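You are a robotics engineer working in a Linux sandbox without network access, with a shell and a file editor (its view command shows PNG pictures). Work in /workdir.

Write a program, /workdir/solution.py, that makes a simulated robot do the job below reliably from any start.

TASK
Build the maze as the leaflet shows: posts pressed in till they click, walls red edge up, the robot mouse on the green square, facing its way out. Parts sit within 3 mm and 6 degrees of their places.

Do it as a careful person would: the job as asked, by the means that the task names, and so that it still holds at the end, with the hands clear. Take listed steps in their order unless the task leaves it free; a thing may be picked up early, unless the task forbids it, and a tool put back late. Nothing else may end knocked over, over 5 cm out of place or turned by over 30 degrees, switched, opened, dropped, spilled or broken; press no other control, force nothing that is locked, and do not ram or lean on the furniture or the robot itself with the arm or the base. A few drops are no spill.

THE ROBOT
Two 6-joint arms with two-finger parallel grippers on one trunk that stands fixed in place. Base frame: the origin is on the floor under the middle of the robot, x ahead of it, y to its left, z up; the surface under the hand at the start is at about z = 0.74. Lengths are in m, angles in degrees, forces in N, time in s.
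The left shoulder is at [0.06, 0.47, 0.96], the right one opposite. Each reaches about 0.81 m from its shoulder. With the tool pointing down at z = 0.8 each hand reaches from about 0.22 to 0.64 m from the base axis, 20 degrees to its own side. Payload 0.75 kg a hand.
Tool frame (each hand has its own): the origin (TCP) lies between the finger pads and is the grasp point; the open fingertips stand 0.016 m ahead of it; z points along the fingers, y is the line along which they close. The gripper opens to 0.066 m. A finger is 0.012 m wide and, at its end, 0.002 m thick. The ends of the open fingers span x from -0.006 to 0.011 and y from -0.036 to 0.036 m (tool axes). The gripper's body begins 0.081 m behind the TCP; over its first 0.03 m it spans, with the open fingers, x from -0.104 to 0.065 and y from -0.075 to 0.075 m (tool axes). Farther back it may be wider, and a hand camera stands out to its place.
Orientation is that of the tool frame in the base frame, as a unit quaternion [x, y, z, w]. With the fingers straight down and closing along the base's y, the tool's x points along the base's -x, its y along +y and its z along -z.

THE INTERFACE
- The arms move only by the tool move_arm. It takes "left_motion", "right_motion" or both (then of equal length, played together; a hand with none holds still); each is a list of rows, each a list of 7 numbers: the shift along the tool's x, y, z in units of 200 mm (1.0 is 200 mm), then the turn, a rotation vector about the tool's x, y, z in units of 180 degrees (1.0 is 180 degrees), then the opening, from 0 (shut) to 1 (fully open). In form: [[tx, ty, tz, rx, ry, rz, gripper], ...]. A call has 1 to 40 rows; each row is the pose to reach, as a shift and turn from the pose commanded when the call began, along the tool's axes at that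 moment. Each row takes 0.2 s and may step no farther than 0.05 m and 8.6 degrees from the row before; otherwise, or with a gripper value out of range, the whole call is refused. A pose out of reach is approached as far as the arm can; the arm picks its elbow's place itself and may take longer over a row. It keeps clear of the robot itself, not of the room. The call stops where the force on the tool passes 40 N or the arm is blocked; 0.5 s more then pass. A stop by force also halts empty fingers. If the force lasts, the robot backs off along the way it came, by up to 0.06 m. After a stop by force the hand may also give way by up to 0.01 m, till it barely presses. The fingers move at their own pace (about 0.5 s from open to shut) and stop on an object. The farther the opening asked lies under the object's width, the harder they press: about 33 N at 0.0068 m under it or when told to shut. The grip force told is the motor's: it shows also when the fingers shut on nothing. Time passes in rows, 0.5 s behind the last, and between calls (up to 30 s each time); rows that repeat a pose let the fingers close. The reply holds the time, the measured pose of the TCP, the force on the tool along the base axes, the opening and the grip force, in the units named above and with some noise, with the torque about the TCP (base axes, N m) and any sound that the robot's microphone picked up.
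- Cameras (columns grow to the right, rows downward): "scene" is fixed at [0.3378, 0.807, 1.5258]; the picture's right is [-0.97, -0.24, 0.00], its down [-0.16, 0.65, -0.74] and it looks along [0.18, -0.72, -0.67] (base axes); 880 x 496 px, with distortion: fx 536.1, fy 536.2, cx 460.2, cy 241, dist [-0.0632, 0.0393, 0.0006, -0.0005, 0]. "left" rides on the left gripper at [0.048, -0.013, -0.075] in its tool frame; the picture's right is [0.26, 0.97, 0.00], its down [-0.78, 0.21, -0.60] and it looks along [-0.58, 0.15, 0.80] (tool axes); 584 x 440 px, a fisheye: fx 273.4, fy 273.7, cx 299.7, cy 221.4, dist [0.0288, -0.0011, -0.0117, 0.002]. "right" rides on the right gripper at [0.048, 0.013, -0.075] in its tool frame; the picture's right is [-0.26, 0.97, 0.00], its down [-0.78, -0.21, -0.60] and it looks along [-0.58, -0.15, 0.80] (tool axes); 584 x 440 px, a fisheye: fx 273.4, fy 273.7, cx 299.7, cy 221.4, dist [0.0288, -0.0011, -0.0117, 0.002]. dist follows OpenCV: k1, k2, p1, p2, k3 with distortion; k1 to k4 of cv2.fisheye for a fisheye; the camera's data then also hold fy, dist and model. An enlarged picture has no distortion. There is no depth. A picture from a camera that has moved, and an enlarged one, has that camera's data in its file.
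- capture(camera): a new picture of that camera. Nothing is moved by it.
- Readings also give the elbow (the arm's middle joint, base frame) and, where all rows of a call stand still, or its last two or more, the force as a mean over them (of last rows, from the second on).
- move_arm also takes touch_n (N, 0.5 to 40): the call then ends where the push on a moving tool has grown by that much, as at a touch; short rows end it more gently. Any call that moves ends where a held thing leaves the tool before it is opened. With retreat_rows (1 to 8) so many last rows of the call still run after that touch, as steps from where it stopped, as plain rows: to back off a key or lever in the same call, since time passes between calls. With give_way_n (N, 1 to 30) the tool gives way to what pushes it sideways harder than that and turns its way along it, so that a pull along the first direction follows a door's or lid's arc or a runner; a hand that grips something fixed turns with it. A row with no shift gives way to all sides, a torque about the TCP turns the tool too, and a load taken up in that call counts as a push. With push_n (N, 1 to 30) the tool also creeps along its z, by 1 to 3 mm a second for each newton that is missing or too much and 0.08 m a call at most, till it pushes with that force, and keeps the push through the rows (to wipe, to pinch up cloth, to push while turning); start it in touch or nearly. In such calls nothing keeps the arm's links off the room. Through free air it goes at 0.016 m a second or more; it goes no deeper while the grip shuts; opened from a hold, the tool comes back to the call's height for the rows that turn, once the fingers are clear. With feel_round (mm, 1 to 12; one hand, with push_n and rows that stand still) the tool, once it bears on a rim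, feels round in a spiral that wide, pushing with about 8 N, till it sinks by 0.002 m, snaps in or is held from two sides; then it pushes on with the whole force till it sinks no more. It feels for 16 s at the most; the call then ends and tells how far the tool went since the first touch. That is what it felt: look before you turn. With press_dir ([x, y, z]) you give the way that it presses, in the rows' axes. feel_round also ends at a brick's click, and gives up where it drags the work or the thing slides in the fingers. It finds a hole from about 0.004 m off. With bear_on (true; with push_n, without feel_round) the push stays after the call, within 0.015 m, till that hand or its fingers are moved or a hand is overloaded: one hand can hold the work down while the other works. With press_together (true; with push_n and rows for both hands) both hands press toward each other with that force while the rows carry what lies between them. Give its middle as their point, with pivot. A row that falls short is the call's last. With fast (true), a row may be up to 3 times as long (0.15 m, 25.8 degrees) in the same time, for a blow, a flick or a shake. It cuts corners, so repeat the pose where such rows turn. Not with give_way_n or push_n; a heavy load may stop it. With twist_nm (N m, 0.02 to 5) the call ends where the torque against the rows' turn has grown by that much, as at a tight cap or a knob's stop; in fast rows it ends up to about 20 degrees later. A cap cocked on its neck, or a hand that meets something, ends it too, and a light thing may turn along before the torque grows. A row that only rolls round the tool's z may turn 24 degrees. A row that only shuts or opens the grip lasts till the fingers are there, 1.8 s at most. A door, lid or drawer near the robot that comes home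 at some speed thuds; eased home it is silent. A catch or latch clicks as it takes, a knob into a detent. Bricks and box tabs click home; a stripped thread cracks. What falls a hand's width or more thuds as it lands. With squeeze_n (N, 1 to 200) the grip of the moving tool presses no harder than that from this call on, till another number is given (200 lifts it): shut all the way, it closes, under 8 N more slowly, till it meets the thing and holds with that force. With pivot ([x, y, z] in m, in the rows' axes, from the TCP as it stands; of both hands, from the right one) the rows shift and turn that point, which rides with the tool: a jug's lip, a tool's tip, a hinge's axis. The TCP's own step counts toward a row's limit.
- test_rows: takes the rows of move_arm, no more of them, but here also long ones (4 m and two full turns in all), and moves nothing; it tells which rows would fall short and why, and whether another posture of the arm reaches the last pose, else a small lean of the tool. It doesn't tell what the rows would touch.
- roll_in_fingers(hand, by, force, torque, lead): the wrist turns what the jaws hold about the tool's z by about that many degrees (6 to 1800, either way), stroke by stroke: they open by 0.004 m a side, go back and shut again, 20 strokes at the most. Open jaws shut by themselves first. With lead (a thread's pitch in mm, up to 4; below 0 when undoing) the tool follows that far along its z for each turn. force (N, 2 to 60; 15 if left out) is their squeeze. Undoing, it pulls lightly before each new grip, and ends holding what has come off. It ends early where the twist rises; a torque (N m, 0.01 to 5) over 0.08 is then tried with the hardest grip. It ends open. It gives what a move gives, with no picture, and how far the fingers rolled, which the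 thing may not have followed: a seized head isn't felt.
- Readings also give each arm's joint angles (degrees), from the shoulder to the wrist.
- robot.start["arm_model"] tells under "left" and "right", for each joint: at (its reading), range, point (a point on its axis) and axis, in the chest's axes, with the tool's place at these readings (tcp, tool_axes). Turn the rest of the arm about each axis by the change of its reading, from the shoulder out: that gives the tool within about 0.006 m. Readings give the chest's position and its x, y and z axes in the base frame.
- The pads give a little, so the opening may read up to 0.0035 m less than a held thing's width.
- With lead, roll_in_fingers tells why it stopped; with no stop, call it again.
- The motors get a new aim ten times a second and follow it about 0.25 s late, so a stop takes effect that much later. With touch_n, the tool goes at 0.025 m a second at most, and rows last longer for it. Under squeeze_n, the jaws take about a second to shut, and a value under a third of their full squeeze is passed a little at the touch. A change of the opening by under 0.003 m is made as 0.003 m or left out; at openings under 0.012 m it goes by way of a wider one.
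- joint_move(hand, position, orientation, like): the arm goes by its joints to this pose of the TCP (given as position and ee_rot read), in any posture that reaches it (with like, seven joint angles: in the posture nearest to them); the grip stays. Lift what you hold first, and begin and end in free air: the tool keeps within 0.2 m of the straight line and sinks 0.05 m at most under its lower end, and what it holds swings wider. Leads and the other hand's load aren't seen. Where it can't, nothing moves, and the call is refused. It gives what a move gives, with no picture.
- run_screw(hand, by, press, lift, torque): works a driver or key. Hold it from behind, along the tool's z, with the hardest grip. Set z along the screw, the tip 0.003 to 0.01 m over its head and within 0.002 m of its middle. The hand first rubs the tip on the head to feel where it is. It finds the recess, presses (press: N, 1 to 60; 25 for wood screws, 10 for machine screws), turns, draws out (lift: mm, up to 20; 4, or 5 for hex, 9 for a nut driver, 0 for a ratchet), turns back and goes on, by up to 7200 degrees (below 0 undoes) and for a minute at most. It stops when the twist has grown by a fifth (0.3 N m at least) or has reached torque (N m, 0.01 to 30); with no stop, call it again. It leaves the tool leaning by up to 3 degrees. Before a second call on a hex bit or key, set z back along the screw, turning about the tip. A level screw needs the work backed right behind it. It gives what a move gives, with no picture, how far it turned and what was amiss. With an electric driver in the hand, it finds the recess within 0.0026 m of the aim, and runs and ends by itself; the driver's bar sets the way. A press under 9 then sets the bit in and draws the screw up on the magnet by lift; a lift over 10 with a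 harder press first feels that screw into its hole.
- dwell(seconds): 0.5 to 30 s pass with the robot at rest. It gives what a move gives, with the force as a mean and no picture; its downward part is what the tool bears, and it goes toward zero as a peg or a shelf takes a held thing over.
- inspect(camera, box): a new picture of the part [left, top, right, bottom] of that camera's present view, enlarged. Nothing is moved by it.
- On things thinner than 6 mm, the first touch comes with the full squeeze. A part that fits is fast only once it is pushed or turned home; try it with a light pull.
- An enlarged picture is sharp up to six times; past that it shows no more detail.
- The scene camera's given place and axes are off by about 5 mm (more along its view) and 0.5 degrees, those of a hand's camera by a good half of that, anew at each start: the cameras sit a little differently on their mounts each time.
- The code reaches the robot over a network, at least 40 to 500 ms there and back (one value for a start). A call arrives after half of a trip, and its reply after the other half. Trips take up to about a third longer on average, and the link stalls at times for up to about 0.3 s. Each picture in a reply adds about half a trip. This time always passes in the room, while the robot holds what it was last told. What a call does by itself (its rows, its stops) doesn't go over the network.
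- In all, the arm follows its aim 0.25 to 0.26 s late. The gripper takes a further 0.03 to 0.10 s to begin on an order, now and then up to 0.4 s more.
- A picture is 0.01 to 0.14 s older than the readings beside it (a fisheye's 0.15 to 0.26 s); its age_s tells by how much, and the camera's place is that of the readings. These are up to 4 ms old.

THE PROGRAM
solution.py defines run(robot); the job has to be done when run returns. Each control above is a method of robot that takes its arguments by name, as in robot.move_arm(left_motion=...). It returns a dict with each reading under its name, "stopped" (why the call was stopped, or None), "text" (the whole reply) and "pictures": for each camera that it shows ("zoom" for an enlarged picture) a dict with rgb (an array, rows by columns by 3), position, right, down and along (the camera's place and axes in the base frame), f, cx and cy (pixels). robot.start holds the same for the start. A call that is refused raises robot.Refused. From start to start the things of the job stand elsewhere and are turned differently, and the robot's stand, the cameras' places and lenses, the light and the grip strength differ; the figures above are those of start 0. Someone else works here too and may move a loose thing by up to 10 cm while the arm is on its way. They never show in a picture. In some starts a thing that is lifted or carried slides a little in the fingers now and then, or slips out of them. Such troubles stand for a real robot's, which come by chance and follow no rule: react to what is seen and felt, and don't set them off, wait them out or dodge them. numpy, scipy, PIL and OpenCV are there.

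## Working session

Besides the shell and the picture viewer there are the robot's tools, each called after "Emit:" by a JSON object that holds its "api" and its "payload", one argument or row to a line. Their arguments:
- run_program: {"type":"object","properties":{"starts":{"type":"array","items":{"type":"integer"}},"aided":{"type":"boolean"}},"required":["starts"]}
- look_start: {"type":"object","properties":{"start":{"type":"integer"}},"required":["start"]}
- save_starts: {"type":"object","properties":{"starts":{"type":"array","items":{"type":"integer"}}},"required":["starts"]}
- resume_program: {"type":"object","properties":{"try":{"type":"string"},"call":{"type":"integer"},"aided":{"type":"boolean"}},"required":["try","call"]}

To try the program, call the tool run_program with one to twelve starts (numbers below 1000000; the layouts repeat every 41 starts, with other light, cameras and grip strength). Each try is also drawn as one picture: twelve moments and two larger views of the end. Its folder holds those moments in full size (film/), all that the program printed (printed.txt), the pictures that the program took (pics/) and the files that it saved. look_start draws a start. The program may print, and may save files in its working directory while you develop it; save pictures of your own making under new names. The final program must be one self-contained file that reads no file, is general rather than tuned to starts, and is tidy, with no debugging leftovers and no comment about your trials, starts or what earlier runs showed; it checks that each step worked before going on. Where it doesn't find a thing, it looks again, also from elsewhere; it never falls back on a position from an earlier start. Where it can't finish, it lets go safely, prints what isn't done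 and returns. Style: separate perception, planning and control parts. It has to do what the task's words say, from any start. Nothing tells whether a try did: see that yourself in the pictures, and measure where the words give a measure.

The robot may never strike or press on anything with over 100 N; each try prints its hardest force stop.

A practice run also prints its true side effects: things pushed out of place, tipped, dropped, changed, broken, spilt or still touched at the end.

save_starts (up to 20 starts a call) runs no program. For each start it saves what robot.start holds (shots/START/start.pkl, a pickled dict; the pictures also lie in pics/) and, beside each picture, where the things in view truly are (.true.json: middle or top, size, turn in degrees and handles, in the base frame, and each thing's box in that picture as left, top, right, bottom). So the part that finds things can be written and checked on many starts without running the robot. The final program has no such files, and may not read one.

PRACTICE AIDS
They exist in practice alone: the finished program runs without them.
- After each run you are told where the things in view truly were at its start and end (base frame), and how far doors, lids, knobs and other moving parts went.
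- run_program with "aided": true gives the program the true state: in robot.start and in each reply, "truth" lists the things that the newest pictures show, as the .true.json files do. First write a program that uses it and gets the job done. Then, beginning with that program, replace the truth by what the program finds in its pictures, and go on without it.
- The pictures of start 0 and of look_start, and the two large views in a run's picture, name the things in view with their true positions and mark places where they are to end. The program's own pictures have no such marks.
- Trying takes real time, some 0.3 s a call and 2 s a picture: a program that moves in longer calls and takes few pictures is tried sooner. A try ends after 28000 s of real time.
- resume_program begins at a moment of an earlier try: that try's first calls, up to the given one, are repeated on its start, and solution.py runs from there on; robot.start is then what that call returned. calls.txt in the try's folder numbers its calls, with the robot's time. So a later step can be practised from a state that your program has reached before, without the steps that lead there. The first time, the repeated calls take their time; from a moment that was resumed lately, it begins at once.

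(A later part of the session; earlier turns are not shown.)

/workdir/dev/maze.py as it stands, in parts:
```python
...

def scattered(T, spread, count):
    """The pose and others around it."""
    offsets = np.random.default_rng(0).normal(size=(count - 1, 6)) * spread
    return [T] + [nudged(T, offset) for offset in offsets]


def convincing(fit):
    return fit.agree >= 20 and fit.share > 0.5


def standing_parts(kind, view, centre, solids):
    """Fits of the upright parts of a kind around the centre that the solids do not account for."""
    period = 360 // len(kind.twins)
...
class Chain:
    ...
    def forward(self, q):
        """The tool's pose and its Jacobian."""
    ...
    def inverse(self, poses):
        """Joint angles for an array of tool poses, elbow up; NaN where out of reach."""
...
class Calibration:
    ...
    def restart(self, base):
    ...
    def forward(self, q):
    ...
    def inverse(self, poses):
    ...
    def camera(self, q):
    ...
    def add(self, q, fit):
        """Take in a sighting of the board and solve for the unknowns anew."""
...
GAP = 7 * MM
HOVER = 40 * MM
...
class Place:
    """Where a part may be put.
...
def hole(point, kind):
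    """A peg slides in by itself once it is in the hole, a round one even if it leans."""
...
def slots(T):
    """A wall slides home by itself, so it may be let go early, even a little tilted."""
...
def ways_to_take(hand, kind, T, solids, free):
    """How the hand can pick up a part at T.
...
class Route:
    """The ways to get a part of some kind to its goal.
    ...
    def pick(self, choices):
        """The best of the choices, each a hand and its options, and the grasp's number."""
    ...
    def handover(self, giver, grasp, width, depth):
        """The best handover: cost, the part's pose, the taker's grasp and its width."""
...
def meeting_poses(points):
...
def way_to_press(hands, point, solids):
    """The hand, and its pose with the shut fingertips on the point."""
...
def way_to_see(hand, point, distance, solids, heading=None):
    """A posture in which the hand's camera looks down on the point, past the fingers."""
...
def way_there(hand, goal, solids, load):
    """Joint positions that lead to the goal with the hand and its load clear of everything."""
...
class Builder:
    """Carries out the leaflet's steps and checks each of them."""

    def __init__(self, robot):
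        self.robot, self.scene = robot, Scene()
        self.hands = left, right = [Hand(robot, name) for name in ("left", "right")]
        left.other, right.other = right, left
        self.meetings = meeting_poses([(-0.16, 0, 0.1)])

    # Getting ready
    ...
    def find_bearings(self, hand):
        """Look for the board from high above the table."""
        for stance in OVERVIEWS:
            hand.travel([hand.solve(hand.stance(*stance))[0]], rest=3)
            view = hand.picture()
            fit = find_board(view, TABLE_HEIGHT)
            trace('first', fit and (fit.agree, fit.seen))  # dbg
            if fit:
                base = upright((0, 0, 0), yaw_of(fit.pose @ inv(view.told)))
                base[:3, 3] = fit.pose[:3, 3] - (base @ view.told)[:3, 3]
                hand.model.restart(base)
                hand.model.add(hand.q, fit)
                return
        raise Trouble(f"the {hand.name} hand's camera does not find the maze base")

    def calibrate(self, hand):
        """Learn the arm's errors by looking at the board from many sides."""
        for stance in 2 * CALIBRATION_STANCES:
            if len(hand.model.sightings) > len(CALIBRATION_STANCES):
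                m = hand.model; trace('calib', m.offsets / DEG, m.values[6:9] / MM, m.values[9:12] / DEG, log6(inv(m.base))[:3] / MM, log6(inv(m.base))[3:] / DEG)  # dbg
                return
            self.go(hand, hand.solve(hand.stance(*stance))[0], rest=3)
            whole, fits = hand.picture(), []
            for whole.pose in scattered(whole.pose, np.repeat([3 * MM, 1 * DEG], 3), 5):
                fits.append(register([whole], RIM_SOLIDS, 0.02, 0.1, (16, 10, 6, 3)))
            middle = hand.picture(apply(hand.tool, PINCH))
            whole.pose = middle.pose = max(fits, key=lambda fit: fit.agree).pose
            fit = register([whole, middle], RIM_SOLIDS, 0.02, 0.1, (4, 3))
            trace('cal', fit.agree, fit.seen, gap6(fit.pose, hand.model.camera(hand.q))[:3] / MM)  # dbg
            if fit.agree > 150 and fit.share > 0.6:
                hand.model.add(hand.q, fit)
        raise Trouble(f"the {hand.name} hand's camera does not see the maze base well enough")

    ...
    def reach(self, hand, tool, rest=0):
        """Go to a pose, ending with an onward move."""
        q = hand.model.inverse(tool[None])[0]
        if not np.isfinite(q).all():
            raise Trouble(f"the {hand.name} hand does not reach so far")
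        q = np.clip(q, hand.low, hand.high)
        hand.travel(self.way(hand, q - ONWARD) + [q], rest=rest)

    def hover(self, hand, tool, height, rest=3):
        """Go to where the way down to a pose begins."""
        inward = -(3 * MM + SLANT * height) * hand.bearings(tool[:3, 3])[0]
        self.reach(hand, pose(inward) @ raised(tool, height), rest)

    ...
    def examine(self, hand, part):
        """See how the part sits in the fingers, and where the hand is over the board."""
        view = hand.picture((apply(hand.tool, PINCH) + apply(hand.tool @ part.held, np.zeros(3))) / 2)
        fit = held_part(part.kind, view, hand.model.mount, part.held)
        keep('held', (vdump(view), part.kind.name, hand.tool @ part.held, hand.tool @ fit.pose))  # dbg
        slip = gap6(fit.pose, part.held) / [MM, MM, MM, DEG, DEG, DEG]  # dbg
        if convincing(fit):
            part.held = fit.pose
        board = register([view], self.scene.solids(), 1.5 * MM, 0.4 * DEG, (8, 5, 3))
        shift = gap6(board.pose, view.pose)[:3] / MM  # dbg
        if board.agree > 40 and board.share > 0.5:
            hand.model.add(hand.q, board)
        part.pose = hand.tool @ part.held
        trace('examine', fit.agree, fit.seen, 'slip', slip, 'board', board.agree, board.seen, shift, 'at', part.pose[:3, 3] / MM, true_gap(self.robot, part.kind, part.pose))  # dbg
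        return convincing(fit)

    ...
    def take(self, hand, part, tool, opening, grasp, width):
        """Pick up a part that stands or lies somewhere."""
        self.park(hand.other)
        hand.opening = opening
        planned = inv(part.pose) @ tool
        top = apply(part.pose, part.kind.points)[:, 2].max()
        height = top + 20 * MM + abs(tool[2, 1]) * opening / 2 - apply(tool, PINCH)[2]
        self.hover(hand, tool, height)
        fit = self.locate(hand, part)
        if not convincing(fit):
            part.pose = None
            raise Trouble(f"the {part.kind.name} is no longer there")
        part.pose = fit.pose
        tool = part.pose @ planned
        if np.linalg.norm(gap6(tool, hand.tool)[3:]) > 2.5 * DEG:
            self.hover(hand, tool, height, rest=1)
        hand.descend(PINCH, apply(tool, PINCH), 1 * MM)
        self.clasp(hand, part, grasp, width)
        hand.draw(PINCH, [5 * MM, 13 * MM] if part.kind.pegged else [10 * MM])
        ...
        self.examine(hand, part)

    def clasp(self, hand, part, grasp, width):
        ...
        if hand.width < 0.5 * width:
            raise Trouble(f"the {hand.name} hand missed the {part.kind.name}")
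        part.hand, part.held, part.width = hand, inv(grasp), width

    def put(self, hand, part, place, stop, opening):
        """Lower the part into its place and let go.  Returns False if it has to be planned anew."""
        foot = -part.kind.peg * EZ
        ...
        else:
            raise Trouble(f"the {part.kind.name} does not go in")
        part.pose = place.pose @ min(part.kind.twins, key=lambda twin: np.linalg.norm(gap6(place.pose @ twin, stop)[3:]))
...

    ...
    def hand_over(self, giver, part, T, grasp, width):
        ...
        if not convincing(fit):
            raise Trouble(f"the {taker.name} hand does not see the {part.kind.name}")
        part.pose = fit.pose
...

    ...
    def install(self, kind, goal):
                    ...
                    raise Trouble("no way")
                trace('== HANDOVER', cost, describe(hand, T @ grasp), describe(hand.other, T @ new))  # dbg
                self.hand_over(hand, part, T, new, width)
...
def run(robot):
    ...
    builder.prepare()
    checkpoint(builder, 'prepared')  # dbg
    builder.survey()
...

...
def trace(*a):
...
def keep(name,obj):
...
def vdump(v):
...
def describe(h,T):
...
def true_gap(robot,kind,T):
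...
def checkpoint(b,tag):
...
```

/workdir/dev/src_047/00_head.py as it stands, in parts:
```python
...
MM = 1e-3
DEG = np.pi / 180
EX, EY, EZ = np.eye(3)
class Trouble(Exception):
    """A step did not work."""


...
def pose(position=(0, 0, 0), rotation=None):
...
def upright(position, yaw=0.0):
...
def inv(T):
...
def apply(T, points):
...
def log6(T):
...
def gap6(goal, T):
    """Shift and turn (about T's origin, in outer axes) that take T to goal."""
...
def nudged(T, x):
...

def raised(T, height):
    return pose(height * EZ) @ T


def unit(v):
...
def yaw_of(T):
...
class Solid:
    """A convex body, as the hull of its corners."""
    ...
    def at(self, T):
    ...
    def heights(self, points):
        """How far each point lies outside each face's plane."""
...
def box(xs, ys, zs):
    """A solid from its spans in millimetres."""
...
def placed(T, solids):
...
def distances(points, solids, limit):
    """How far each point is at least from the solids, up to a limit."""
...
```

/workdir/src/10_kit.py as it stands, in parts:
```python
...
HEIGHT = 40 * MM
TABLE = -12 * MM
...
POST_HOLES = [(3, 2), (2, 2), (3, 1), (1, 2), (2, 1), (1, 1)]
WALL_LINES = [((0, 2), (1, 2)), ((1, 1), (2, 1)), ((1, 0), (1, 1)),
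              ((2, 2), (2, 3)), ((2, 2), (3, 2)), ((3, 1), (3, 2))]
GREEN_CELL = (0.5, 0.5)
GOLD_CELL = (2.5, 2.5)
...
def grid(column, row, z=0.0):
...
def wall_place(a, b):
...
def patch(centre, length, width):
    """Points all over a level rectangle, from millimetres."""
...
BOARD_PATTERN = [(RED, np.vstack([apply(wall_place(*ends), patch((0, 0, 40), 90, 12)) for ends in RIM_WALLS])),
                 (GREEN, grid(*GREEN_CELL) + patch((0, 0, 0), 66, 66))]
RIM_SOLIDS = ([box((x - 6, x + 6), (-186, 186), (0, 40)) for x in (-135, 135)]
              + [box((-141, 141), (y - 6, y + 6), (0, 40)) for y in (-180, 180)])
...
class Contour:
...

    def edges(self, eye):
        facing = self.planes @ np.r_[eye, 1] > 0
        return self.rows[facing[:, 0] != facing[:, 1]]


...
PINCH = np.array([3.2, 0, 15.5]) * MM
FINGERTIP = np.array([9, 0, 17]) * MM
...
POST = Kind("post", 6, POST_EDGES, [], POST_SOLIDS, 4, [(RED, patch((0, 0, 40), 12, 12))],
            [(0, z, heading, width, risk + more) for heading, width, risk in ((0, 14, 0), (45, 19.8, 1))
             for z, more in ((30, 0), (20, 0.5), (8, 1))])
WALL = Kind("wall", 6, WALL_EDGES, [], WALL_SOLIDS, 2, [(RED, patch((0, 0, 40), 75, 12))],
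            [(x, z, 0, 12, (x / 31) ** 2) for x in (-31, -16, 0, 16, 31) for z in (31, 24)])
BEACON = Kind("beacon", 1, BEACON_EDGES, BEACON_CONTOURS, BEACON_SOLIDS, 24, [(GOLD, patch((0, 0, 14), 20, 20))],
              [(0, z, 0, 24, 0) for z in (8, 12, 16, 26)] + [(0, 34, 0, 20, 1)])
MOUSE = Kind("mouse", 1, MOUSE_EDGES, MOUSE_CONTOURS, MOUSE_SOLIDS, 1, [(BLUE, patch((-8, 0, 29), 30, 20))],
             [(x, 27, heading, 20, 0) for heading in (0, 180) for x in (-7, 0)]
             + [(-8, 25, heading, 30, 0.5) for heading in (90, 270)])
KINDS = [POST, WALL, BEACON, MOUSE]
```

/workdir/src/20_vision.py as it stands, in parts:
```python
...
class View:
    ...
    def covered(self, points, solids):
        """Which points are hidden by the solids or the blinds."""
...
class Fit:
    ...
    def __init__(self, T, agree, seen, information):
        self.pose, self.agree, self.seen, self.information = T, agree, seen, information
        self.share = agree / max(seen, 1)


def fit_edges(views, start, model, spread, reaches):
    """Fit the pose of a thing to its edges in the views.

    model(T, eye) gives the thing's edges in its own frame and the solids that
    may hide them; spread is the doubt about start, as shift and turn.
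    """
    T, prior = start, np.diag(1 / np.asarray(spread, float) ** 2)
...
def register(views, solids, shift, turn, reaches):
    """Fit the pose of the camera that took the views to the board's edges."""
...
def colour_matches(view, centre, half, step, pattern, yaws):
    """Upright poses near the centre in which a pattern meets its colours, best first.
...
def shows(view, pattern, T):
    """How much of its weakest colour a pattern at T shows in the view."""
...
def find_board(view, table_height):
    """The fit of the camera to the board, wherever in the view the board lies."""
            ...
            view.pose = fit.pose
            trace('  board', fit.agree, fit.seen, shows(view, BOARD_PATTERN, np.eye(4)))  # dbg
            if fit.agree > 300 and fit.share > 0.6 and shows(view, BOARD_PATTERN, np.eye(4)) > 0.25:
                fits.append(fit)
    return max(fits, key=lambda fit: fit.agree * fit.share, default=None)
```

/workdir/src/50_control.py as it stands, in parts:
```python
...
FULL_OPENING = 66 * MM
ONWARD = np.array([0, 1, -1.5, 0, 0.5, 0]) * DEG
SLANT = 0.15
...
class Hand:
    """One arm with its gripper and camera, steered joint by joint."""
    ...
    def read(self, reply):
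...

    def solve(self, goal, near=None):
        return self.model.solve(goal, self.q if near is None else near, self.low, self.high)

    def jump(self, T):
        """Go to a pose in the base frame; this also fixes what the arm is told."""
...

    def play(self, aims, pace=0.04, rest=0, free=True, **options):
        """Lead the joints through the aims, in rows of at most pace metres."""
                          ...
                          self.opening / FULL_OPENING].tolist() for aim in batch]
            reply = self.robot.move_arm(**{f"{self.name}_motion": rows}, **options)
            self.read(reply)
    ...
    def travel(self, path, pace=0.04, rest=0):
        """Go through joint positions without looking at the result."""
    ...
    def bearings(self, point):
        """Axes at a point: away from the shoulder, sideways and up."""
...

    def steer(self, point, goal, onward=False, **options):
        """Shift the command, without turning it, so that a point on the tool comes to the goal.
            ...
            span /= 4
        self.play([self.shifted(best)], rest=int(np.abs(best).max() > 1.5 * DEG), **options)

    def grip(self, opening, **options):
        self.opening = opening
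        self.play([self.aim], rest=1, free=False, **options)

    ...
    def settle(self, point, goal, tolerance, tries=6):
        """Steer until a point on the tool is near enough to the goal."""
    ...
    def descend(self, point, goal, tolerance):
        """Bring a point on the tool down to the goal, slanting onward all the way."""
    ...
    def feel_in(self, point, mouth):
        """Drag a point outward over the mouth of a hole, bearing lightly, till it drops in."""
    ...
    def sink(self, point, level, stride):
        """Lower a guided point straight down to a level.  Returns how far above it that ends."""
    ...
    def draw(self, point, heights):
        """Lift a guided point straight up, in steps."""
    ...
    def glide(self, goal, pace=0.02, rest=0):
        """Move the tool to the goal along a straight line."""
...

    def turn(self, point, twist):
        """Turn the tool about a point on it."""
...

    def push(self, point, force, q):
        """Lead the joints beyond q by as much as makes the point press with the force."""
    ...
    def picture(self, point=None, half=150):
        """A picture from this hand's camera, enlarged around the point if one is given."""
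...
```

```bash
cd /workdir; cat > src/25_finders.py <<'E'


# How far a part may be from where it is expected, as shift and turn.
RESTING = np.array([5 * MM, 5 * MM, 1.5 * MM, 0.4 * DEG, 0.4 * DEG, 6 * DEG])
HELD = np.array([4 * MM, 1 * MM, 4 * MM, 2 * DEG, 10 * DEG, 2 * DEG])
ASKEW = np.repeat([3 * MM, 3 * DEG], 3)


def fit_part(kind, view, starts, spread, solids, reach):
    """The best fit of a part from several starting poses, searching reach metres around."""
    def model(T, eye):
        return kind.edges(apply(inv(T), eye)), placed(T, kind.solids) + solids

    eye, middle = view.pose[:3, 3], apply(starts[0], kind.middle)
    between = np.linspace(eye, middle, 30)
    solids = [solid for solid in solids if solid.heights(between).max(1).min() < 60 * MM]
    scale = view.lens.focal[0] / np.linalg.norm(eye - middle)
    reaches = [int(np.clip(share * reach * scale, 3, 24)) for share in (1, 0.5, 0.25, 0.1)]
    best = None
    for start in starts:
        best = better(best, fit_edges([view], start, model, spread, reaches))
        if best.convinces(0.85):
            break
    return best


def refit_part(kind, view, expected, spread, solids):
    """Fit a part near where it is expected, and search wider while the fit is poor."""
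    fit = fit_part(kind, view, scattered(expected, 0.3 * spread, 8), spread, solids, 4 * MM)
    for size in (1, 2.5):
        if not fit.convinces(0.7):
            starts = scattered(expected, size * spread, int(24 * size))
            fit = better(fit, fit_part(kind, view, starts, spread, solids, 5 * MM))
    if not fit.convinces(0.8):
        slides = [fit.pose @ pose(way * shift * axis) for shift in np.arange(5, 41, 5) * MM
                  for way in (1, -1) for axis in (EX, EZ)]
        fit = better(fit, fit_part(kind, view, slides, spread, solids, 4 * MM))
    return fit


def held_part(kind, view, mount, expected):
    """The pose of a part in the tool frame: it may have slid or swung between the pads."""
    camera, view.pose = view.pose, mount
    fit = refit_part(kind, view, expected, HELD, [])
    view.pose = camera
    return fit


def standing_parts(kind, count, view, centre, solids):
    """Poses of upright parts of a kind around the centre that the solids do not account for."""
    yaws = np.arange(0, 360 // len(kind.twins), 5 if kind is WALL else 15) * DEG
    mark = kind.pattern[0][1].mean(0)
    centre = np.r_[centre[:2], 0.0 if kind.pegged else TABLE]
    pattern = [(colour, points - mark * [1, 1, 0]) for colour, points in kind.pattern]
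    poses, failures = [], 0
    for match in colour_matches(view, centre, 0.25, 1.5 * MM, pattern, yaws):
        spot = apply(match, mark[2] * EZ)
        behind = spot + 12 * MM * unit(spot - view.pose[:3, 3])
        if view.covered(behind[None], solids)[0] or distances(spot[None], solids, 10 * MM)[0] < 5 * MM:
            continue
        turns = [0] if kind is WALL else yaws
        starts = [T @ upright((0, 0, 0), turn) @ pose(-mark * [1, 1, 0])
                  for T in scattered(match, RESTING * [1, 1, 0, 0, 0, 0], max(24 // len(turns), 5)) for turn in turns]
        fit = fit_part(kind, view, starts, RESTING, solids, 5 * MM)
        fit = fit_part(kind, view, scattered(fit.pose, 0.3 * RESTING, 4), RESTING, solids, 3 * MM)
        keep('spot', (kind.name, fit.pose, fit.agree, fit.seen, shows(view, kind.pattern, fit.pose)))  # dbg
        if fit.convinces(0.7) and shows(view, kind.pattern, fit.pose) > 0.25:
            poses.append(upright(np.r_[fit.pose[:2, 3], centre[2]], yaw_of(fit.pose)))
            solids = solids + placed(poses[-1], kind.solids)
            trace('  spot', kind.name, fit.pose[:3, 3] / MM, yaw_of(fit.pose) / DEG, fit.agree, fit.seen)  # dbg
        else:
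            failures += 1
        if failures > 4 or len(poses) == count:
            break
    return poses


class Part:
    """One part of the kit, as last seen."""

    def __init__(self, kind):
        self.kind, self.pose, self.missing = kind, None, True
        self.hand, self.held, self.width = None, None, 0.0

    def solids(self):
        if self.missing:
            return []
        return placed(self.hand.tool @ self.held if self.hand else self.pose, self.kind.solids)

    def lose(self):
        if self.hand:
            self.pose = self.hand.tool @ self.held
        self.hand, self.missing = None, True


class Scene:
    """What is known of the table."""

    def __init__(self):
        self.parts = [Part(kind) for kind in KINDS for _ in range(kind.count)]
        leaflet = [(x + 0.45 * z, y, z) for x in (0.18, 0.3) for y in (-0.19, 0.19) for z in (TABLE, 0.26)]
        self.fixtures = RIM_SOLIDS + [box((-900, 900), (-900, 900), (-100, -12)),
                                      box((-150, 150), (-205, 205), (-12, 0)), Solid(leaflet)]

    def solids(self, without=None):
        return self.fixtures + [solid for part in self.parts if part is not without for solid in part.solids()]

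    def missing(self):
        return [part for part in self.parts if part.missing]

    def discover(self, view, centre):
        """Take in the missing parts that stand in the view."""
        for kind in KINDS:
            missing = [part for part in self.missing() if part.kind is kind]
            poses = standing_parts(kind, len(missing), view, centre, self.solids()) if missing else []
            for part, T in zip(missing, poses):
                if kind.pegged and part.pose is None:
                    self.fixtures.append(box((-28, 28), (-28, 28), (-12, 0)).at(T))
                part.pose, part.missing = T, False
E
python3 - <<'E'
p='src/00_head.py';s=open(p).read()
s=s.replace('''def raised(T, height):''','''def scattered(T, spread, count):
    """The pose and others around it."""
    offsets = np.random.default_rng(0).normal(size=(count - 1, 6)) * spread
    return [T] + [nudged(T, offset) for offset in offsets]


def apart(A, B):
    """The distance and the angle between two poses."""
    return np.linalg.norm(gap6(A, B).reshape(2, 3), axis=1)


def raised(T, height):''')
open(p,'w').write(s)
p='src/20_vision.py';s=open(p).read()
s=s.replace('''        self.share = agree / max(seen, 1)
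''','''        self.share = agree / max(seen, 1)

    def convinces(self, share=0.62, count=35):
        return self.share > share and self.agree >= count


def better(*fits):
    return max(filter(None, fits), key=lambda fit: fit.agree * fit.share, default=None)
''')
s=s.replace("if fit.agree > 300 and fit.share > 0.6 and shows","if fit.convinces(0.6, 300) and shows")
s=s.replace("    return max(fits, key=lambda fit: fit.agree * fit.share, default=None)\n","    return better(*fits)\n")
s=s.replace("            trace('  board', fit.agree, fit.seen, shows(view, BOARD_PATTERN, np.eye(4)))  # dbg\n","")
open(p,'w').write(s)
p='src/10_kit.py';s=open(p).read()
s=s.replace("patch((-8, 0, 29), 30, 20)","patch((-8, 0, 26), 30, 20)")
s=s.replace('''    def edges(self, eye):
        return np.vstack([self.creases]''','''    def like(self, T, other):
        """Of the poses that look the same as T, the one nearest to the other."""
        return min(T @ self.twins, key=lambda twin: apart(twin, other)[1])

    def edges(self, eye):
        return np.vstack([self.creases]''')
open(p,'w').write(s)
p='src/50_control.py';s=open(p).read()
a=s.index('    def turn(self, point, twist)');b=s.index('    def push(')
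s=s[:a]+s[b:]
s=s.replace("    def solve(self, goal, near=None):","    def solve(self, goal, near=None):")
s=s.replace('''    def grip(self, opening, **options):
        self.opening = opening
        self.play([self.aim], rest=1, free=False, **options)''','''    def grip(self, opening):
        self.opening = opening
        self.play([self.aim], rest=1, free=False)''')
s=s.replace("def play(self, aims, pace=0.04, rest=0, free=True, **options):","def play(self, aims, pace=0.04, rest=0, free=True):")
s=s.replace('''rows}, **options)''','''rows})''')
s=s.replace("def steer(self, point, goal, onward=False, **options):","def steer(self, point, goal, onward=False, free=True):")
s=s.replace("rest=int(np.abs(best).max() > 1.5 * DEG), **options)","rest=int(np.abs(best).max() > 1.5 * DEG), free=free)")
open(p,'w').write(s)
E
cat > src/60_job.py <<'E'


# ----------------------------------------------------------------------------
# The job
# ----------------------------------------------------------------------------

# Stances of the left hand, as position, heading and lean: high over the table
# in the base frame, and then all around the board.
TABLE_HEIGHT = 0.74
OVERVIEWS = [((.44, .15, 1.0), -45, 25), ((.46, .08, 1.02), -20, 10), ((.38, .2, 1.0), -10, 35),
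             ((.48, .25, 1.0), -80, 30)]
CALIBRATION_STANCES = [((-.12, .12, .16), -40, 10), ((-.1, .1, .13), -5, 20), ((-.08, .1, .13), -80, 25),
                       ((-.08, .05, .12), -85, 50), ((-.04, .04, .12), -40, 50), ((-.04, .1, .12), 0, 45),
                       ((-.12, .1, .11), -20, -10), ((-.06, .14, .12), -110, 10), ((-.1, .05, .11), -45, 25)]
LOOKOUTS = [(0, 0.3), (0.15, 0.32), (0.15, -0.29), (0, -0.29), (-0.16, -0.27), (-0.16, 0.3), (-0.22, 0), (0, 0),
            (0.05, 0.45), (0.05, -0.45)]
CLEARING = np.array([-0.21, 0, TABLE])


class Step:
    """One part's place in the leaflet, and the part that fills it."""

    def __init__(self, kind, where, place):
        self.kind, self.place, self.name = kind, place, f"{kind.name} {where}"
        self.part, self.done, self.tries = None, False, 0

    def met(self, T, slack=0.0):
        """Whether a part at T sits in this place."""
        gap = gap6(T, self.kind.like(self.place.pose, T))
        level = abs(gap[2]) < (3.5 * MM if self.kind is POST else 2 * MM) + slack
        turn = gap[3:5] if self.kind is BEACON else gap[3:]
        return level and np.linalg.norm(gap[:2]) < 1.8 * MM + slack and np.linalg.norm(turn) < 4 * DEG


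def leaflet():
    return ([Step(POST, f"at {point}", hole(grid(*point), POST)) for point in POST_HOLES]
            + [Step(WALL, f"from {a} to {b}", slots(wall_place(a, b))) for a, b in WALL_LINES]
            + [Step(BEACON, "on the gold square", hole(grid(*GOLD_CELL), BEACON)),
               Step(MOUSE, "on the green square", Place(pose(grid(*GREEN_CELL) - 0.5 * MM * EX)))])


class Builder:
    """Carries out the leaflet's steps and checks each of them."""

    def __init__(self, robot):
        self.robot, self.scene, self.steps = robot, Scene(), leaflet()
        self.hands = left, right = [Hand(robot, name) for name in ("left", "right")]
        left.other, right.other = right, left
        self.meetings = meeting_poses([(-0.16, 0, 0.1)])

    # Getting ready

    def prepare(self):
        for hand in self.hands:
            hand.jump(hand.chain.forward(hand.home)[0])
        for hand in self.hands:
            self.find_bearings(hand)
            self.calibrate(hand)
            self.park(hand)
        self.scene.fixtures.append(box((-400, 215), (-700, 700), (0, 855)).at(self.hands[0].model.base))

    def find_bearings(self, hand):
        """Look for the board from high above the table."""
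        for stance in OVERVIEWS:
            hand.travel([hand.solve(hand.stance(*stance))[0]], rest=3)
            view = hand.picture()
            fit = find_board(view, TABLE_HEIGHT)
            trace('first', fit and (fit.agree, fit.seen))  # dbg
            if fit:
                base = upright((0, 0, 0), yaw_of(fit.pose @ inv(view.told)))
                base[:3, 3] = fit.pose[:3, 3] - (base @ view.told)[:3, 3]
                hand.model.restart(base)
                hand.model.add(hand.q, fit)
                return
        raise Trouble(f"the {hand.name} hand's camera does not find the maze base")

    def calibrate(self, hand):
        """Learn the arm's errors by looking at the board from many sides."""
        for stance in 2 * CALIBRATION_STANCES:
            self.go(hand, hand.solve(hand.stance(*stance))[0], rest=3)
            whole, fit = hand.picture(), None
            for whole.pose in scattered(whole.pose, np.repeat([3 * MM, 1 * DEG], 3), 5):
                fit = better(fit, register([whole], RIM_SOLIDS, 0.02, 0.1, (16, 10, 6, 3)))
            middle = hand.picture(apply(hand.tool, PINCH))
            whole.pose = middle.pose = fit.pose
            fit = register([whole, middle], RIM_SOLIDS, 0.02, 0.1, (4, 3))
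            trace('cal', fit.agree, fit.seen, gap6(fit.pose, hand.model.camera(hand.q))[:3] / MM)  # dbg
            if fit.convinces(0.6, 150):
                hand.model.add(hand.q, fit)
            if len(hand.model.sightings) > len(CALIBRATION_STANCES):
                m = hand.model; trace('calib', m.offsets / DEG, m.values[6:9] / MM, m.values[9:12] / DEG, log6(inv(m.base))[:3] / MM, log6(inv(m.base))[3:] / DEG)  # dbg
                return
        raise Trouble(f"the {hand.name} hand's camera does not see the maze base well enough")

    # Moving about

    def load(self, hand):
        return next((part for part in self.scene.parts if part.hand is hand), None)

    def obstacles(self, hand):
        other = hand.other
        near = other.shape.solids(other.tool, other.opening) if other.model.sightings else []
        return self.scene.solids(self.load(hand)) + near

    def way(self, hand, q):
        part = self.load(hand)
        return way_there(hand, q, self.obstacles(hand), apply(part.held, part.kind.points) if part else None)

    def go(self, hand, q, rest=0):
        hand.travel(self.way(hand, q), rest=rest)

    def reach(self, hand, tool, rest=0):
        """Go to a pose, ending with an onward move."""
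        q = hand.model.inverse(tool[None])[0]
        if not np.isfinite(q).all():
            raise Trouble(f"the {hand.name} hand does not reach so far")
        q = np.clip(q, hand.low, hand.high)
        hand.travel(self.way(hand, q - ONWARD) + [q], rest=rest)

    def hover(self, hand, tool, height, rest=3):
        """Go to where the way down to a pose begins."""
        inward = -(3 * MM + SLANT * height) * hand.bearings(tool[:3, 3])[0]
        self.reach(hand, pose(inward) @ raised(tool, height), rest)

    def park(self, hand):
        if np.abs(hand.q - hand.home).max() > 10 * DEG:
            self.go(hand, hand.home)

    # Looking

    def look_at(self, point, distance, heading=None):
        """Bring a free hand's camera over the point.  Returns that hand, if one gets there."""
        for hand in sorted(self.hands, key=lambda hand: -hand.side * point[1]):
            if not self.load(hand):
                self.park(hand.other)
                q = way_to_see(hand, point, distance, self.obstacles(hand), heading)
                if q is not None:
                    hand.opening = FULL_OPENING
                    self.go(hand, q, rest=3)
                    return hand
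        return None

    def survey(self):
        """Look over the table until every part is accounted for, first where it was last."""
        last = [tuple(part.pose[:2, 3]) for part in self.scene.missing() if part.pose is not None]
        spots = sorted(last + LOOKOUTS, key=lambda spot: min((np.hypot(*np.subtract(spot, p)) for p in last), default=0))
        for heading, spot in itertools.product((None, 1, -1), spots):
            if not self.scene.missing():
                return
            point = np.r_[spot, 0.0]
            hand = self.look_at(point, 0.26, heading)
            trace('survey', spot, heading, hand and hand.name)  # dbg
            if hand:
                self.scene.discover(hand.picture(point), point)
        if self.scene.missing():
            raise Hopeless(f"a {self.scene.missing()[0].kind.name} is nowhere to be seen")

    def orient(self, hand, view):
        """Correct where the hand is by the board's edges in its picture."""
        fit = register([view], self.scene.solids(), 1.5 * MM, 0.4 * DEG, (8, 5, 3))
        self.note = ('board', fit.agree, fit.seen, gap6(fit.pose, view.pose)[:3] / MM)  # dbg
        if fit.convinces(0.5, 40):
            hand.model.add(hand.q, fit)
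            view.pose = hand.model.camera(hand.q)

    def locate(self, hand, part, spread):
        """See anew where a part is that the hand is about to take."""
        kind = part.kind
        view = hand.picture(apply(part.pose, kind.middle), 140 if kind is WALL else 90)
        if part.hand:
            view.blinds += part.hand.shape.solids(inv(view.pose) @ part.hand.tool, part.hand.width)
        fit = refit_part(kind, view, part.pose, spread, self.scene.solids(part))
        keep('locate', (vdump(view), kind.name, part.pose, fit.pose))  # dbg
        trace('locate', kind.name, fit.agree, fit.seen, fit.pose[:3, 3] / MM, 'moved', gap6(fit.pose, part.pose) / [MM, MM, MM, DEG, DEG, DEG], true_gap(self.robot, kind, fit.pose))  # dbg
        if fit.convinces():
            part.pose = fit.pose
        return fit.convinces()

    def examine(self, hand, part):
        """See how the part sits in the fingers, and where the hand is over the board."""
        if hand.width < 0.5 * part.width:
            raise Trouble(f"the {part.kind.name} has slipped out of the {hand.name} hand")
        view = hand.picture((apply(hand.tool, PINCH) + apply(hand.tool @ part.held, np.zeros(3))) / 2)
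        fit = held_part(part.kind, view, hand.model.mount, part.held)
        keep('held', (vdump(view), part.kind.name, hand.tool @ part.held, hand.tool @ fit.pose))  # dbg
        slip = gap6(fit.pose, part.held) / [MM, MM, MM, DEG, DEG, DEG]  # dbg
        if fit.convinces():
            part.held = fit.pose
        self.orient(hand, view)
        part.pose = hand.tool @ part.held
        trace('examine', fit.agree, fit.seen, 'slip', slip, *self.note, 'at', part.pose[:3, 3] / MM, true_gap(self.robot, part.kind, part.pose))  # dbg
        return fit.convinces()

    def check(self, hand, part):
        """See where a part that was let go has come to rest."""
        kind = part.kind
        view = hand.picture(apply(part.pose, kind.middle), 140)
        self.orient(hand, view)
        solids = self.scene.solids(part)
        fit = fit_part(kind, view, scattered(part.pose, 0.3 * RESTING, 8), RESTING, solids, 4 * MM)
        if not fit.convinces(0.8):
            fit = better(fit, refit_part(kind, view, part.pose, ASKEW, solids))
        keep('check', (vdump(view), kind.name, part.pose, fit.pose))  # dbg
        trace('check', kind.name, fit.agree, fit.seen, fit.pose[:3, 3] / MM, 'moved', gap6(fit.pose, part.pose) / [MM, MM, MM, DEG, DEG, DEG], true_gap(self.robot, kind, fit.pose))  # dbg
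        if not fit.convinces(0.45 if apart(fit.pose, part.pose)[0] < 4 * MM else 0.62):
            part.lose()
            raise Trouble(f"the {kind.name} is not where it was put")
        part.pose = fit.pose

    # Handling

    def take(self, hand, part, tool, opening, grasp, width):
        """Pick up a part that stands or lies somewhere."""
        self.park(hand.other)
        hand.opening = opening
        expected, planned = part.pose, inv(part.pose) @ tool
        top = apply(part.pose, part.kind.points)[:, 2].max()
        height = top + 20 * MM + abs(tool[2, 1]) * opening / 2 - apply(tool, PINCH)[2]
        self.hover(hand, tool, height)
        if not self.locate(hand, part, RESTING):
            part.lose()
            raise Trouble(f"the {part.kind.name} is no longer there")
        if (apart(part.pose, expected) > [9 * MM, 9 * DEG]).any():
            raise Trouble(f"the {part.kind.name} has been moved")
        tool = part.pose @ planned
        if apart(tool, hand.tool)[1] > 2.5 * DEG:
            self.hover(hand, tool, height, rest=1)
        hand.descend(PINCH, apply(tool, PINCH), 1 * MM)
        self.clasp(hand, part, grasp, width)
        hand.draw(PINCH, [5 * MM, 13 * MM] if part.kind.pegged else [10 * MM])
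        hand.glide(raised(hand.tool, 35 * MM), rest=2)
        self.examine(hand, part)

    def clasp(self, hand, part, grasp, width):
        tool = hand.tool  # dbg
        hand.grip(0.0)
        trace('clasp', hand.width / MM, width / MM, hand.force, gap6(hand.tool, tool)[:3] / MM)  # dbg
        if hand.width < 0.5 * width:
            raise Trouble(f"the {hand.name} hand missed the {part.kind.name}")
        part.hand, part.held, part.width = hand, inv(grasp), width

    def put(self, hand, part, place, stop, opening):
        """Lower the part into its place and let go."""
        foot = -part.kind.peg * EZ
        end, axis = apply(stop, foot), stop[:3, 2]
        depth = place.pose[2, 3] + place.entry - stop[2, 3]
        mouth = end + depth * axis
        out, side, _ = hand.bearings(mouth)
        self.park(hand.other)
        before = part.held
        for aside in np.array([0, 0, 1, -1, 0, 2, -2]) * MM:
            self.hover(hand, pose(depth * axis - 3 * MM * out) @ stop @ inv(part.held), 15 * MM)
            seen = self.examine(hand, part)
            if (apart(part.held, before) > [4 * MM, 5 * DEG]).any():
                raise Trouble(f"the {part.kind.name} has slid in the fingers")
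            trace(' twist', gap6(stop, part.pose)[3:] / DEG)  # dbg
            if not seen or apart(stop, part.pose)[1] > 2 * DEG:
                continue
            point = apply(part.held, foot)
            if not place.entry:
                hand.descend(point, mouth + 1 * MM * EZ, 0.6 * MM)
                break
            hand.descend(point, mouth - 3 * MM * out + aside * side + 1 * MM * EZ, 0.7 * MM)
            if hand.feel_in(point, mouth + aside * side) and hand.sink(point, end[2], 8 * MM) < 4 * MM:
                break
            hand.draw(point, np.arange(5 * MM, mouth[2] + 9 * MM - apply(hand.tool, point)[2], 7 * MM))
        else:
            raise Trouble(f"the {part.kind.name} does not go in")
        hand.grip(opening)
        trace('release')  # dbg
        part.hand, part.pose = None, part.kind.like(place.pose, stop)
        hand.draw(PINCH, [12 * MM])
        hand.glide(raised(hand.tool, 30 * MM), rest=3)
        self.check(hand, part)

    def press(self, part, strongest):
        """Press on a part's top with the shut fingertips, harder and harder until it clicks."""
        top = apply(part.pose, HEIGHT * EZ)
        hand, tool = way_to_press(self.hands, top, self.scene.solids(part))
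        self.park(hand.other)
        hand.opening = 0.0
        self.hover(hand, tool, 15 * MM, rest=1)
        hand.descend(FINGERTIP, top + 1.5 * MM * EZ, 1 * MM)
        hand.sink(FINGERTIP, top[2] - 1.5 * MM, 3 * MM)
        q = hand.q
        trace(' touch', (apply(hand.tool, FINGERTIP) - top) / MM, hand.force)  # dbg
        for force in range(6, strongest + 1, 5):
            if hand.clicked or hand.force[2] > 32:
                break
            hand.push(FINGERTIP, -force * EZ, q)
            trace(' push', force, (apply(hand.tool, FINGERTIP) - top) / MM, hand.force, hand.clicked)  # dbg
        hand.push(FINGERTIP, -1 * EZ, q)
        hand.glide(raised(hand.tool, 30 * MM))

    def hand_over(self, giver, part, T, grasp, width):
        taker = giver.other
        self.park(taker)
        self.reach(giver, T @ inv(part.held), rest=3)
        before = part.held
        if not self.examine(giver, part) or (apart(part.held, before) > [4 * MM, 5 * DEG]).any():
            raise Trouble(f"the {part.kind.name} has slid in the fingers")
        taker.opening = width + 2 * GAP
        self.reach(taker, part.pose @ grasp @ pose(-HOVER * EZ), rest=3)
        if not self.locate(taker, part, ASKEW):
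            raise Trouble(f"the {taker.name} hand does not see the {part.kind.name}")
        tool = part.pose @ grasp
        if apart(tool, taker.tool)[1] > 2.5 * DEG:
            self.reach(taker, tool @ pose(-HOVER * EZ))
        opening = part.width + 2 * GAP
        try:
            for back, across in ((25 * MM, 2 * MM), (12 * MM, 1.5 * MM), (0, 1.2 * MM)):
                taker.settle(PINCH, apply(tool, PINCH) - back * tool[:3, 2], across + 0.1 * back)
            self.clasp(taker, part, grasp, width)
            giver.grip(opening)
        finally:
            empty = part.hand.other
            empty.glide(empty.tool @ pose(-HOVER * EZ))
        self.park(giver)
        self.examine(taker, part)

    def recover(self):
        """After a trouble, note what has slipped away and lift the hands clear."""
        for hand in self.hands:
            part = self.load(hand)
            if part and hand.width < 0.5 * part.width:
                part.lose()
            if apply(hand.tool, PINCH)[2] < HEIGHT + 15 * MM:
                hand.draw(PINCH, [6 * MM, 14 * MM])
                hand.glide(raised(hand.tool, 40 * MM))

    def let_go(self):
        """Lay down whatever is still held, in front of the board, and clear the hands."""
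        for hand in self.hands:
            part = self.load(hand)
            if part:
                self.park(hand.other)
                points = np.vstack([apply(hand.tool @ part.held, part.kind.points), apply(hand.tool, hand.shape.points)])
                lowest = points[points[:, 2].argmin()]
                tool = pose(CLEARING + 3 * MM * EZ - lowest) @ hand.tool
                self.hover(hand, tool, HOVER)
                hand.descend(PINCH, apply(tool, PINCH), 2 * MM)
                hand.grip(part.width + 2 * GAP)
                part.lose()
                hand.glide(raised(hand.tool, 60 * MM))
        for hand in self.hands:
            self.park(hand)

    # The leaflet's steps

    def relays(self, step):
        """Where the step's part may be set down on its way."""
        if step.kind is POST:
            return [other.place for other in self.steps if other.kind is POST and not other.part]
        if step.kind is BEACON:
            return []
        return [Place(upright(CLEARING, yaw * DEG)) for yaw in range(0, 360 // len(step.kind.twins), 15)]

    def fetch(self, step, route):
        """Choose a part for the step, a hand and a grasp, and pick the part up."""
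        kind, taken = step.kind, [other.part for other in self.steps if other is not step]
        spares = [step.part] if step.part else [p for p in self.scene.parts if p.kind is kind and p not in taken]
        pairs = [(hand, spare) for spare in spares for hand in self.hands]
        choices = [(hand, ways_to_take(hand, kind, spare.pose, self.scene.solids(spare), not kind.pegged))
                   for hand, spare in pairs]
        n, k = route.pick(choices)
        (hand, part), options = pairs[n], choices[n][1]
        step.part, part.pose = part, options.parts[k]
        trace('== TAKE', kind.name, part.pose[:3, 3] / MM, describe(hand, options.tools[k]), apply(kind.grasps[k], PINCH) / MM, 'skew', np.linalg.norm(gap6(options.tools[k], part.pose @ kind.grasps[k])[3:]) / DEG, 'cost', options.costs[k])  # dbg
        self.take(hand, part, options.tools[k], options.openings[k], kind.grasps[k], kind.widths[k])
        checkpoint(self, 'taken')  # dbg

    def route(self, step):
        relays = [place for place in self.relays(step) if place is not step.place]
        return Route(self.hands, step.kind, step.place, relays, self.meetings, self.scene.solids(step.part))

    def carry(self, step):
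        """Take the part that is held one leg further: to its place, a relay or the other hand."""
        part, route = step.part, self.route(step)
        hand, grasp = part.hand, inv(part.held)
        cost, place, stop, opening = route.put(hand, grasp, part.width)
        if np.isfinite(cost):
            trace('== PUT', part.kind.name, 'goal' if place is step.place else 'relay', stop[:3, 3] / MM, describe(hand, stop @ grasp), 'cost', cost)  # dbg
            self.put(hand, part, place, stop, opening)
            return
        for depth in (1, 2):
            cost, T, new, width = route.handover(hand, grasp, part.width, depth)
            if np.isfinite(cost):
                trace('== HANDOVER', cost, describe(hand, T @ grasp), describe(hand.other, T @ new))  # dbg
                self.hand_over(hand, part, T, new, width)
                return
        raise Hopeless(f"the {part.kind.name} cannot be brought to its place as it is held")

    def clicked(self):
        return any(hand.clicked for hand in self.hands)

    def advance(self, step):
        """Do the next thing that the step needs."""
        self.survey()
        part = step.part
        if part and part.hand:
            for hand in self.hands:
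                hand.clicked = False
            self.carry(step)
        elif not part or not step.met(part.pose, 0.4 * MM * step.tries):
            step.tries += bool(part and step.met(part.pose, 3 * MM))
            self.fetch(step, self.route(step))
        elif step.kind is POST and not self.clicked() and step.tries < 3:
            step.tries += 1
            self.press(part, 36)
        else:
            step.done = True

    def install(self, step):
        for _ in range(40):
            try:
                self.advance(step)
            except Trouble as trouble:
                trace('TROUBLE', trouble)  # dbg
                print(f"{step.name}: {trouble}")
                self.recover()
                checkpoint(self, 'recovered')  # dbg
            if step.done:
                return
        raise Hopeless(f"the {step.name} does not get into place")

    def review(self):
        """Look the finished maze over, and undo the steps whose parts are not in place."""
        unseen = list(self.steps)
        while unseen:
            step = unseen[0]
            hand = self.look_at(step.place.pose[:3, 3], 0.22)
            if not hand:
                raise Hopeless(f"no hand gets a view of the {step.name}")
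            view = hand.picture(step.place.pose[:3, 3])
            self.orient(hand, view)
            for other in list(unseen):
                part = other.part
                fit = fit_part(part.kind, view, scattered(part.pose, 0.2 * RESTING, 4), RESTING, self.scene.solids(part), 3 * MM)
                trace('review', other.name, fit.agree, fit.seen, gap6(fit.pose, other.kind.like(other.place.pose, fit.pose)) / [MM, MM, MM, DEG, DEG, DEG])  # dbg
                if fit.convinces(0.45 if other is step else 0.62, 20) and other.met(fit.pose, 1.2 * MM):
                    unseen.remove(other)
                elif other is step:
                    unseen.remove(other)
                    step.done = False
                    part.lose()

    def build(self):
        for _ in range(3):
            for step in self.steps:
                if not step.done:
                    self.install(step)
                    checkpoint(self, 'built')  # dbg
            self.review()
            if all(step.done for step in self.steps):
                return


def run(robot):
    builder = Builder(robot)
    try:
        builder.prepare()
        checkpoint(builder, 'prepared')  # dbg
        builder.build()
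    except (Trouble, Hopeless, robot.Refused) as reason:
        print(f"Giving up: {reason}")
    try:
        builder.let_go()
    except (Trouble, robot.Refused) as reason:
        print(f"The hands could not be cleared: {reason}")
    undone = [step.name for step in builder.steps if not step.done]
    print("Not done: " + ", ".join(undone) if undone else "The maze is built.")
E
python3 - <<'E'
p='/workdir/src/00_head.py';s=open(p).read()
s=s.replace('''    """A step did not work."""
''','''    """Something did not work, but may be tried again."""


class Hopeless(Exception):
    """The job cannot be finished."""
''')
open(p,'w').write(s)
E
python3 dev/build.py dev; cd dev;  (python3 g5.py 0 > o0.txt &) ; python3 g5.py 1 > o1.txt; sleep 15; cat o0.txt o1.txt | sed 's/np.float64//g' | cut -c1-250
```

```text
2 [8, 2, 4, 2, 4, 5] 27
44 [8, 2, 3, 2, 4, 4] 26
48 [8, 1, 4, 2, 4, 3] 32
60 [8, 2, 4, 2, 5, 4] 24
89 [8, 2, 4, 2, 4, 3] 25
13 [8, 2, 3, 2, 5, 3] 29
post good 48 worst [(0.79, 145, 0.59, (0.7), 0, 44, 2), (0.81, 148, 0.6, (1.4), 0, 48, 2), (0.81, 149, 0.68, (0.8), 0, 60, 2), (0.81, 150, 0.67, (0.9), -1, 89, 2), (0.86, 148, 0.61, (2.1), 1, 13, 0), (0.86, 148, 0.62, (1.6), 0, 48, 0), (0.88, 152, 0.
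   bad 126 [(0.67, 4, 0.07, (547.2), 29, 2, 3), (0.65, 79, 0.1, (166.6), -1, 89, 2), (0.56, 39, 0.02, (171.8), -25, 60, 2), (0.54, 110, 0.9, (585.7), -20, 48, 4), (0.52, 96, 0.81, (590.0), 5, 48, 4), (0.52, 96, 0.15, (155.9), -3, 44, 1), (0.51, 95, 0
wall good 65 worst [(0.58, 29, 0.94, (3.2), 1, 2, 5), (0.8, 37, 0.79, (1.5), 0, 48, 5), (0.84, 62, 0.95, (1.0), 0, 2, 5), (0.84, 76, 0.95, (1.0), 0, 13, 4), (0.85, 87, 0.95, (0.8), 0, 60, 4), (0.86, 67, 0.94, (1.8), 0, 44, 4), (0.86, 67, 0.96, (2.1),
   bad 150 [(0.78, 29, 0.26, (134.1), 77, 48, 3), (0.71, 20, 0.24, (133.5), 77, 89, 3), (0.66, 23, 0.65, (26.1), 1, 13, 5), (0.65, 17, 0.03, (533.4), -71, 2, 2), (0.59, 51, 0.31, (125.3), -86, 89, 3), (0.58, 30, 0.1, (565.6), -7, 13, 0), (0.58, 30, 0
beacon good 18 worst [(0.8, 148, 0.62, (1.2), 0, 48, 0), (0.85, 156, 0.58, (0.7), 0, 60, 0), (0.85, 156, 0.58, (1.9), 0, 44, 0), (0.86, 157, 0.55, (1.2), 0, 13, 0), (0.86, 169, 0.54, (3.6), 0, 48, 2), (0.88, 162, 0.41, (2.1), 0, 13, 2), (0.91, 167, 0
   bad 13 [(0.8, 16, 0.85, (194.7), 0, 13, 0), (0.65, 15, 0.89, (195.1), 0, 89, 0), (0.59, 16, 0.93, (195.3), 0, 2, 0), (0.59, 16, 0.85, (193.8), 0, 48, 0), (0.57, 16, 0.91, (194.5), 0, 60, 0), (0.56, 105, 0.33, (551.2), 0, 89, 3), (0.52, 98, 0.35, (
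mouse good 15 worst [(0.77, 170, 0.68, (3.7), 1, 2, 2), (0.82, 181, 0.77, (1.7), 0, 48, 0), (0.84, 185, 0.68, (3.0), 0, 13, 0), (0.85, 159, 0.53, (4.4), 0, 60, 2), (0.85, 186, 0.7, (2.3), 0, 44, 1), (0.85, 189, 0.68, (3.8), 0, 2, 0), (0.85, 196, 0.71
   bad 3 [(0.48, 108, 0.71, (23.6), -179, 13, 2), (0.45, 99, 0.64, (24.7), -179, 44, 2), (0.33, 71, 0.74, (6.2), 89, 48, 1)]
5 [8, 2, 4, 2, 5, 5] 31
45 [8, 1, 3, 2, 4, 5] 27
56 [8, 2, 4, 2, 4, 4] 28
87 [8, 2, 3, 1, 5, 5] 32
96 [8, 2, 4, 2, 4, 5] 24
47 [8, 2, 4, 2, 5, 4] 26
post good 48 worst [(0.79, 146, 0.59, (1.0), 0, 45, 2), (0.8, 147, 0.61, (1.5), -1, 47, 2), (0.83, 152, 0.6, (1.9), -1, 56, 2), (0.84, 146, 0.52, (2.0), 0, 5, 0), (0.84, 147, 0.66, (2.3), 0, 87, 0), (0.86, 128, 0.6, (0.5), 0, 56, 0), (0.86, 160, 0.55
   bad 138 [(0.53, 72, 0.22, (186.6), 28, 45, 2), (0.52, 87, 0.86, (589.5), 10, 56, 5), (0.5, 75, 0.8, (555.3), 32, 5, 3), (0.49, 76, 0.85, (552.8), 32, 87, 3), (0.48, 89, 0.87, (538.0), -6, 47, 5), (0.48, 76, 0.49, (529.8), -35, 47, 3), (0.46, 91, 0
wall good 65 worst [(0.7, 40, 0.78, (3.3), 0, 56, 5), (0.81, 38, 0.61, (1.4), 1, 45, 5), (0.82, 66, 0.93, (1.4), 0, 45, 4), (0.83, 75, 0.88, (1.0), 0, 96, 5), (0.84, 61, 0.86, (1.5), 0, 5, 5), (0.84, 84, 0.87, (1.1), 0, 45, 5), (0.85, 69, 0.88, (2.2)
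   bad 148 [(0.82, 51, 0.83, (8.5), 0, 5, 3), (0.75, 9, 0.29, (329.5), -8, 5, 1), (0.72, 23, 0.33, (156.8), 75, 56, 3), (0.64, 42, 0.31, (136.6), 8, 56, 3), (0.59, 29, 0.27, (326.1), -8, 5, 0), (0.55, 27, 0.35, (328.5), -7, 87, 0), (0.54, 28, 0.08, (
beacon good 17 worst [(0.79, 145, 0.51, (1.9), 0, 87, 0), (0.83, 151, 0.47, (1.4), 0, 96, 0), (0.83, 154, 0.57, (2.7), 0, 5, 0), (0.86, 158, 0.54, (1.3), 0, 47, 0), (0.87, 160, 0.49, (2.0), 0, 5, 1), (0.9, 165, 0.45, (2.8), 0, 5, 2), (0.9, 166, 0.47,
   bad 14 [(0.92, 12, 0.92, (194.1), 0, 56, 0), (0.68, 13, 0.93, (194.2), 0, 45, 0), (0.52, 78, 0.28, (150.6), 0, 47, 2), (0.48, 88, 0.4, (93.5), 0, 56, 2), (0.47, 15, 0.88, (194.3), 0, 47, 0), (0.45, 62, 0.23, (176.9), 0, 87, 2), (0.39, 71, 0.34, (1
mouse good 16 worst [(0.74, 173, 0.72, (2.4), 0, 87, 1), (0.76, 176, 0.7, (2.6), 0, 5, 1), (0.78, 179, 0.72, (2.5), 0, 47, 1), (0.79, 142, 0.66, (3.9), -1, 96, 1), (0.84, 161, 0.73, (5.1), 0, 56, 2), (0.86, 191, 0.72, (3.2), 1, 5, 2), (0.86, 192, 0.6
   bad 2 [(0.37, 57, 0.26, (19.2), -43, 45, 2), (0.37, 57, 0.24, (19.9), -41, 45, 2)]
```

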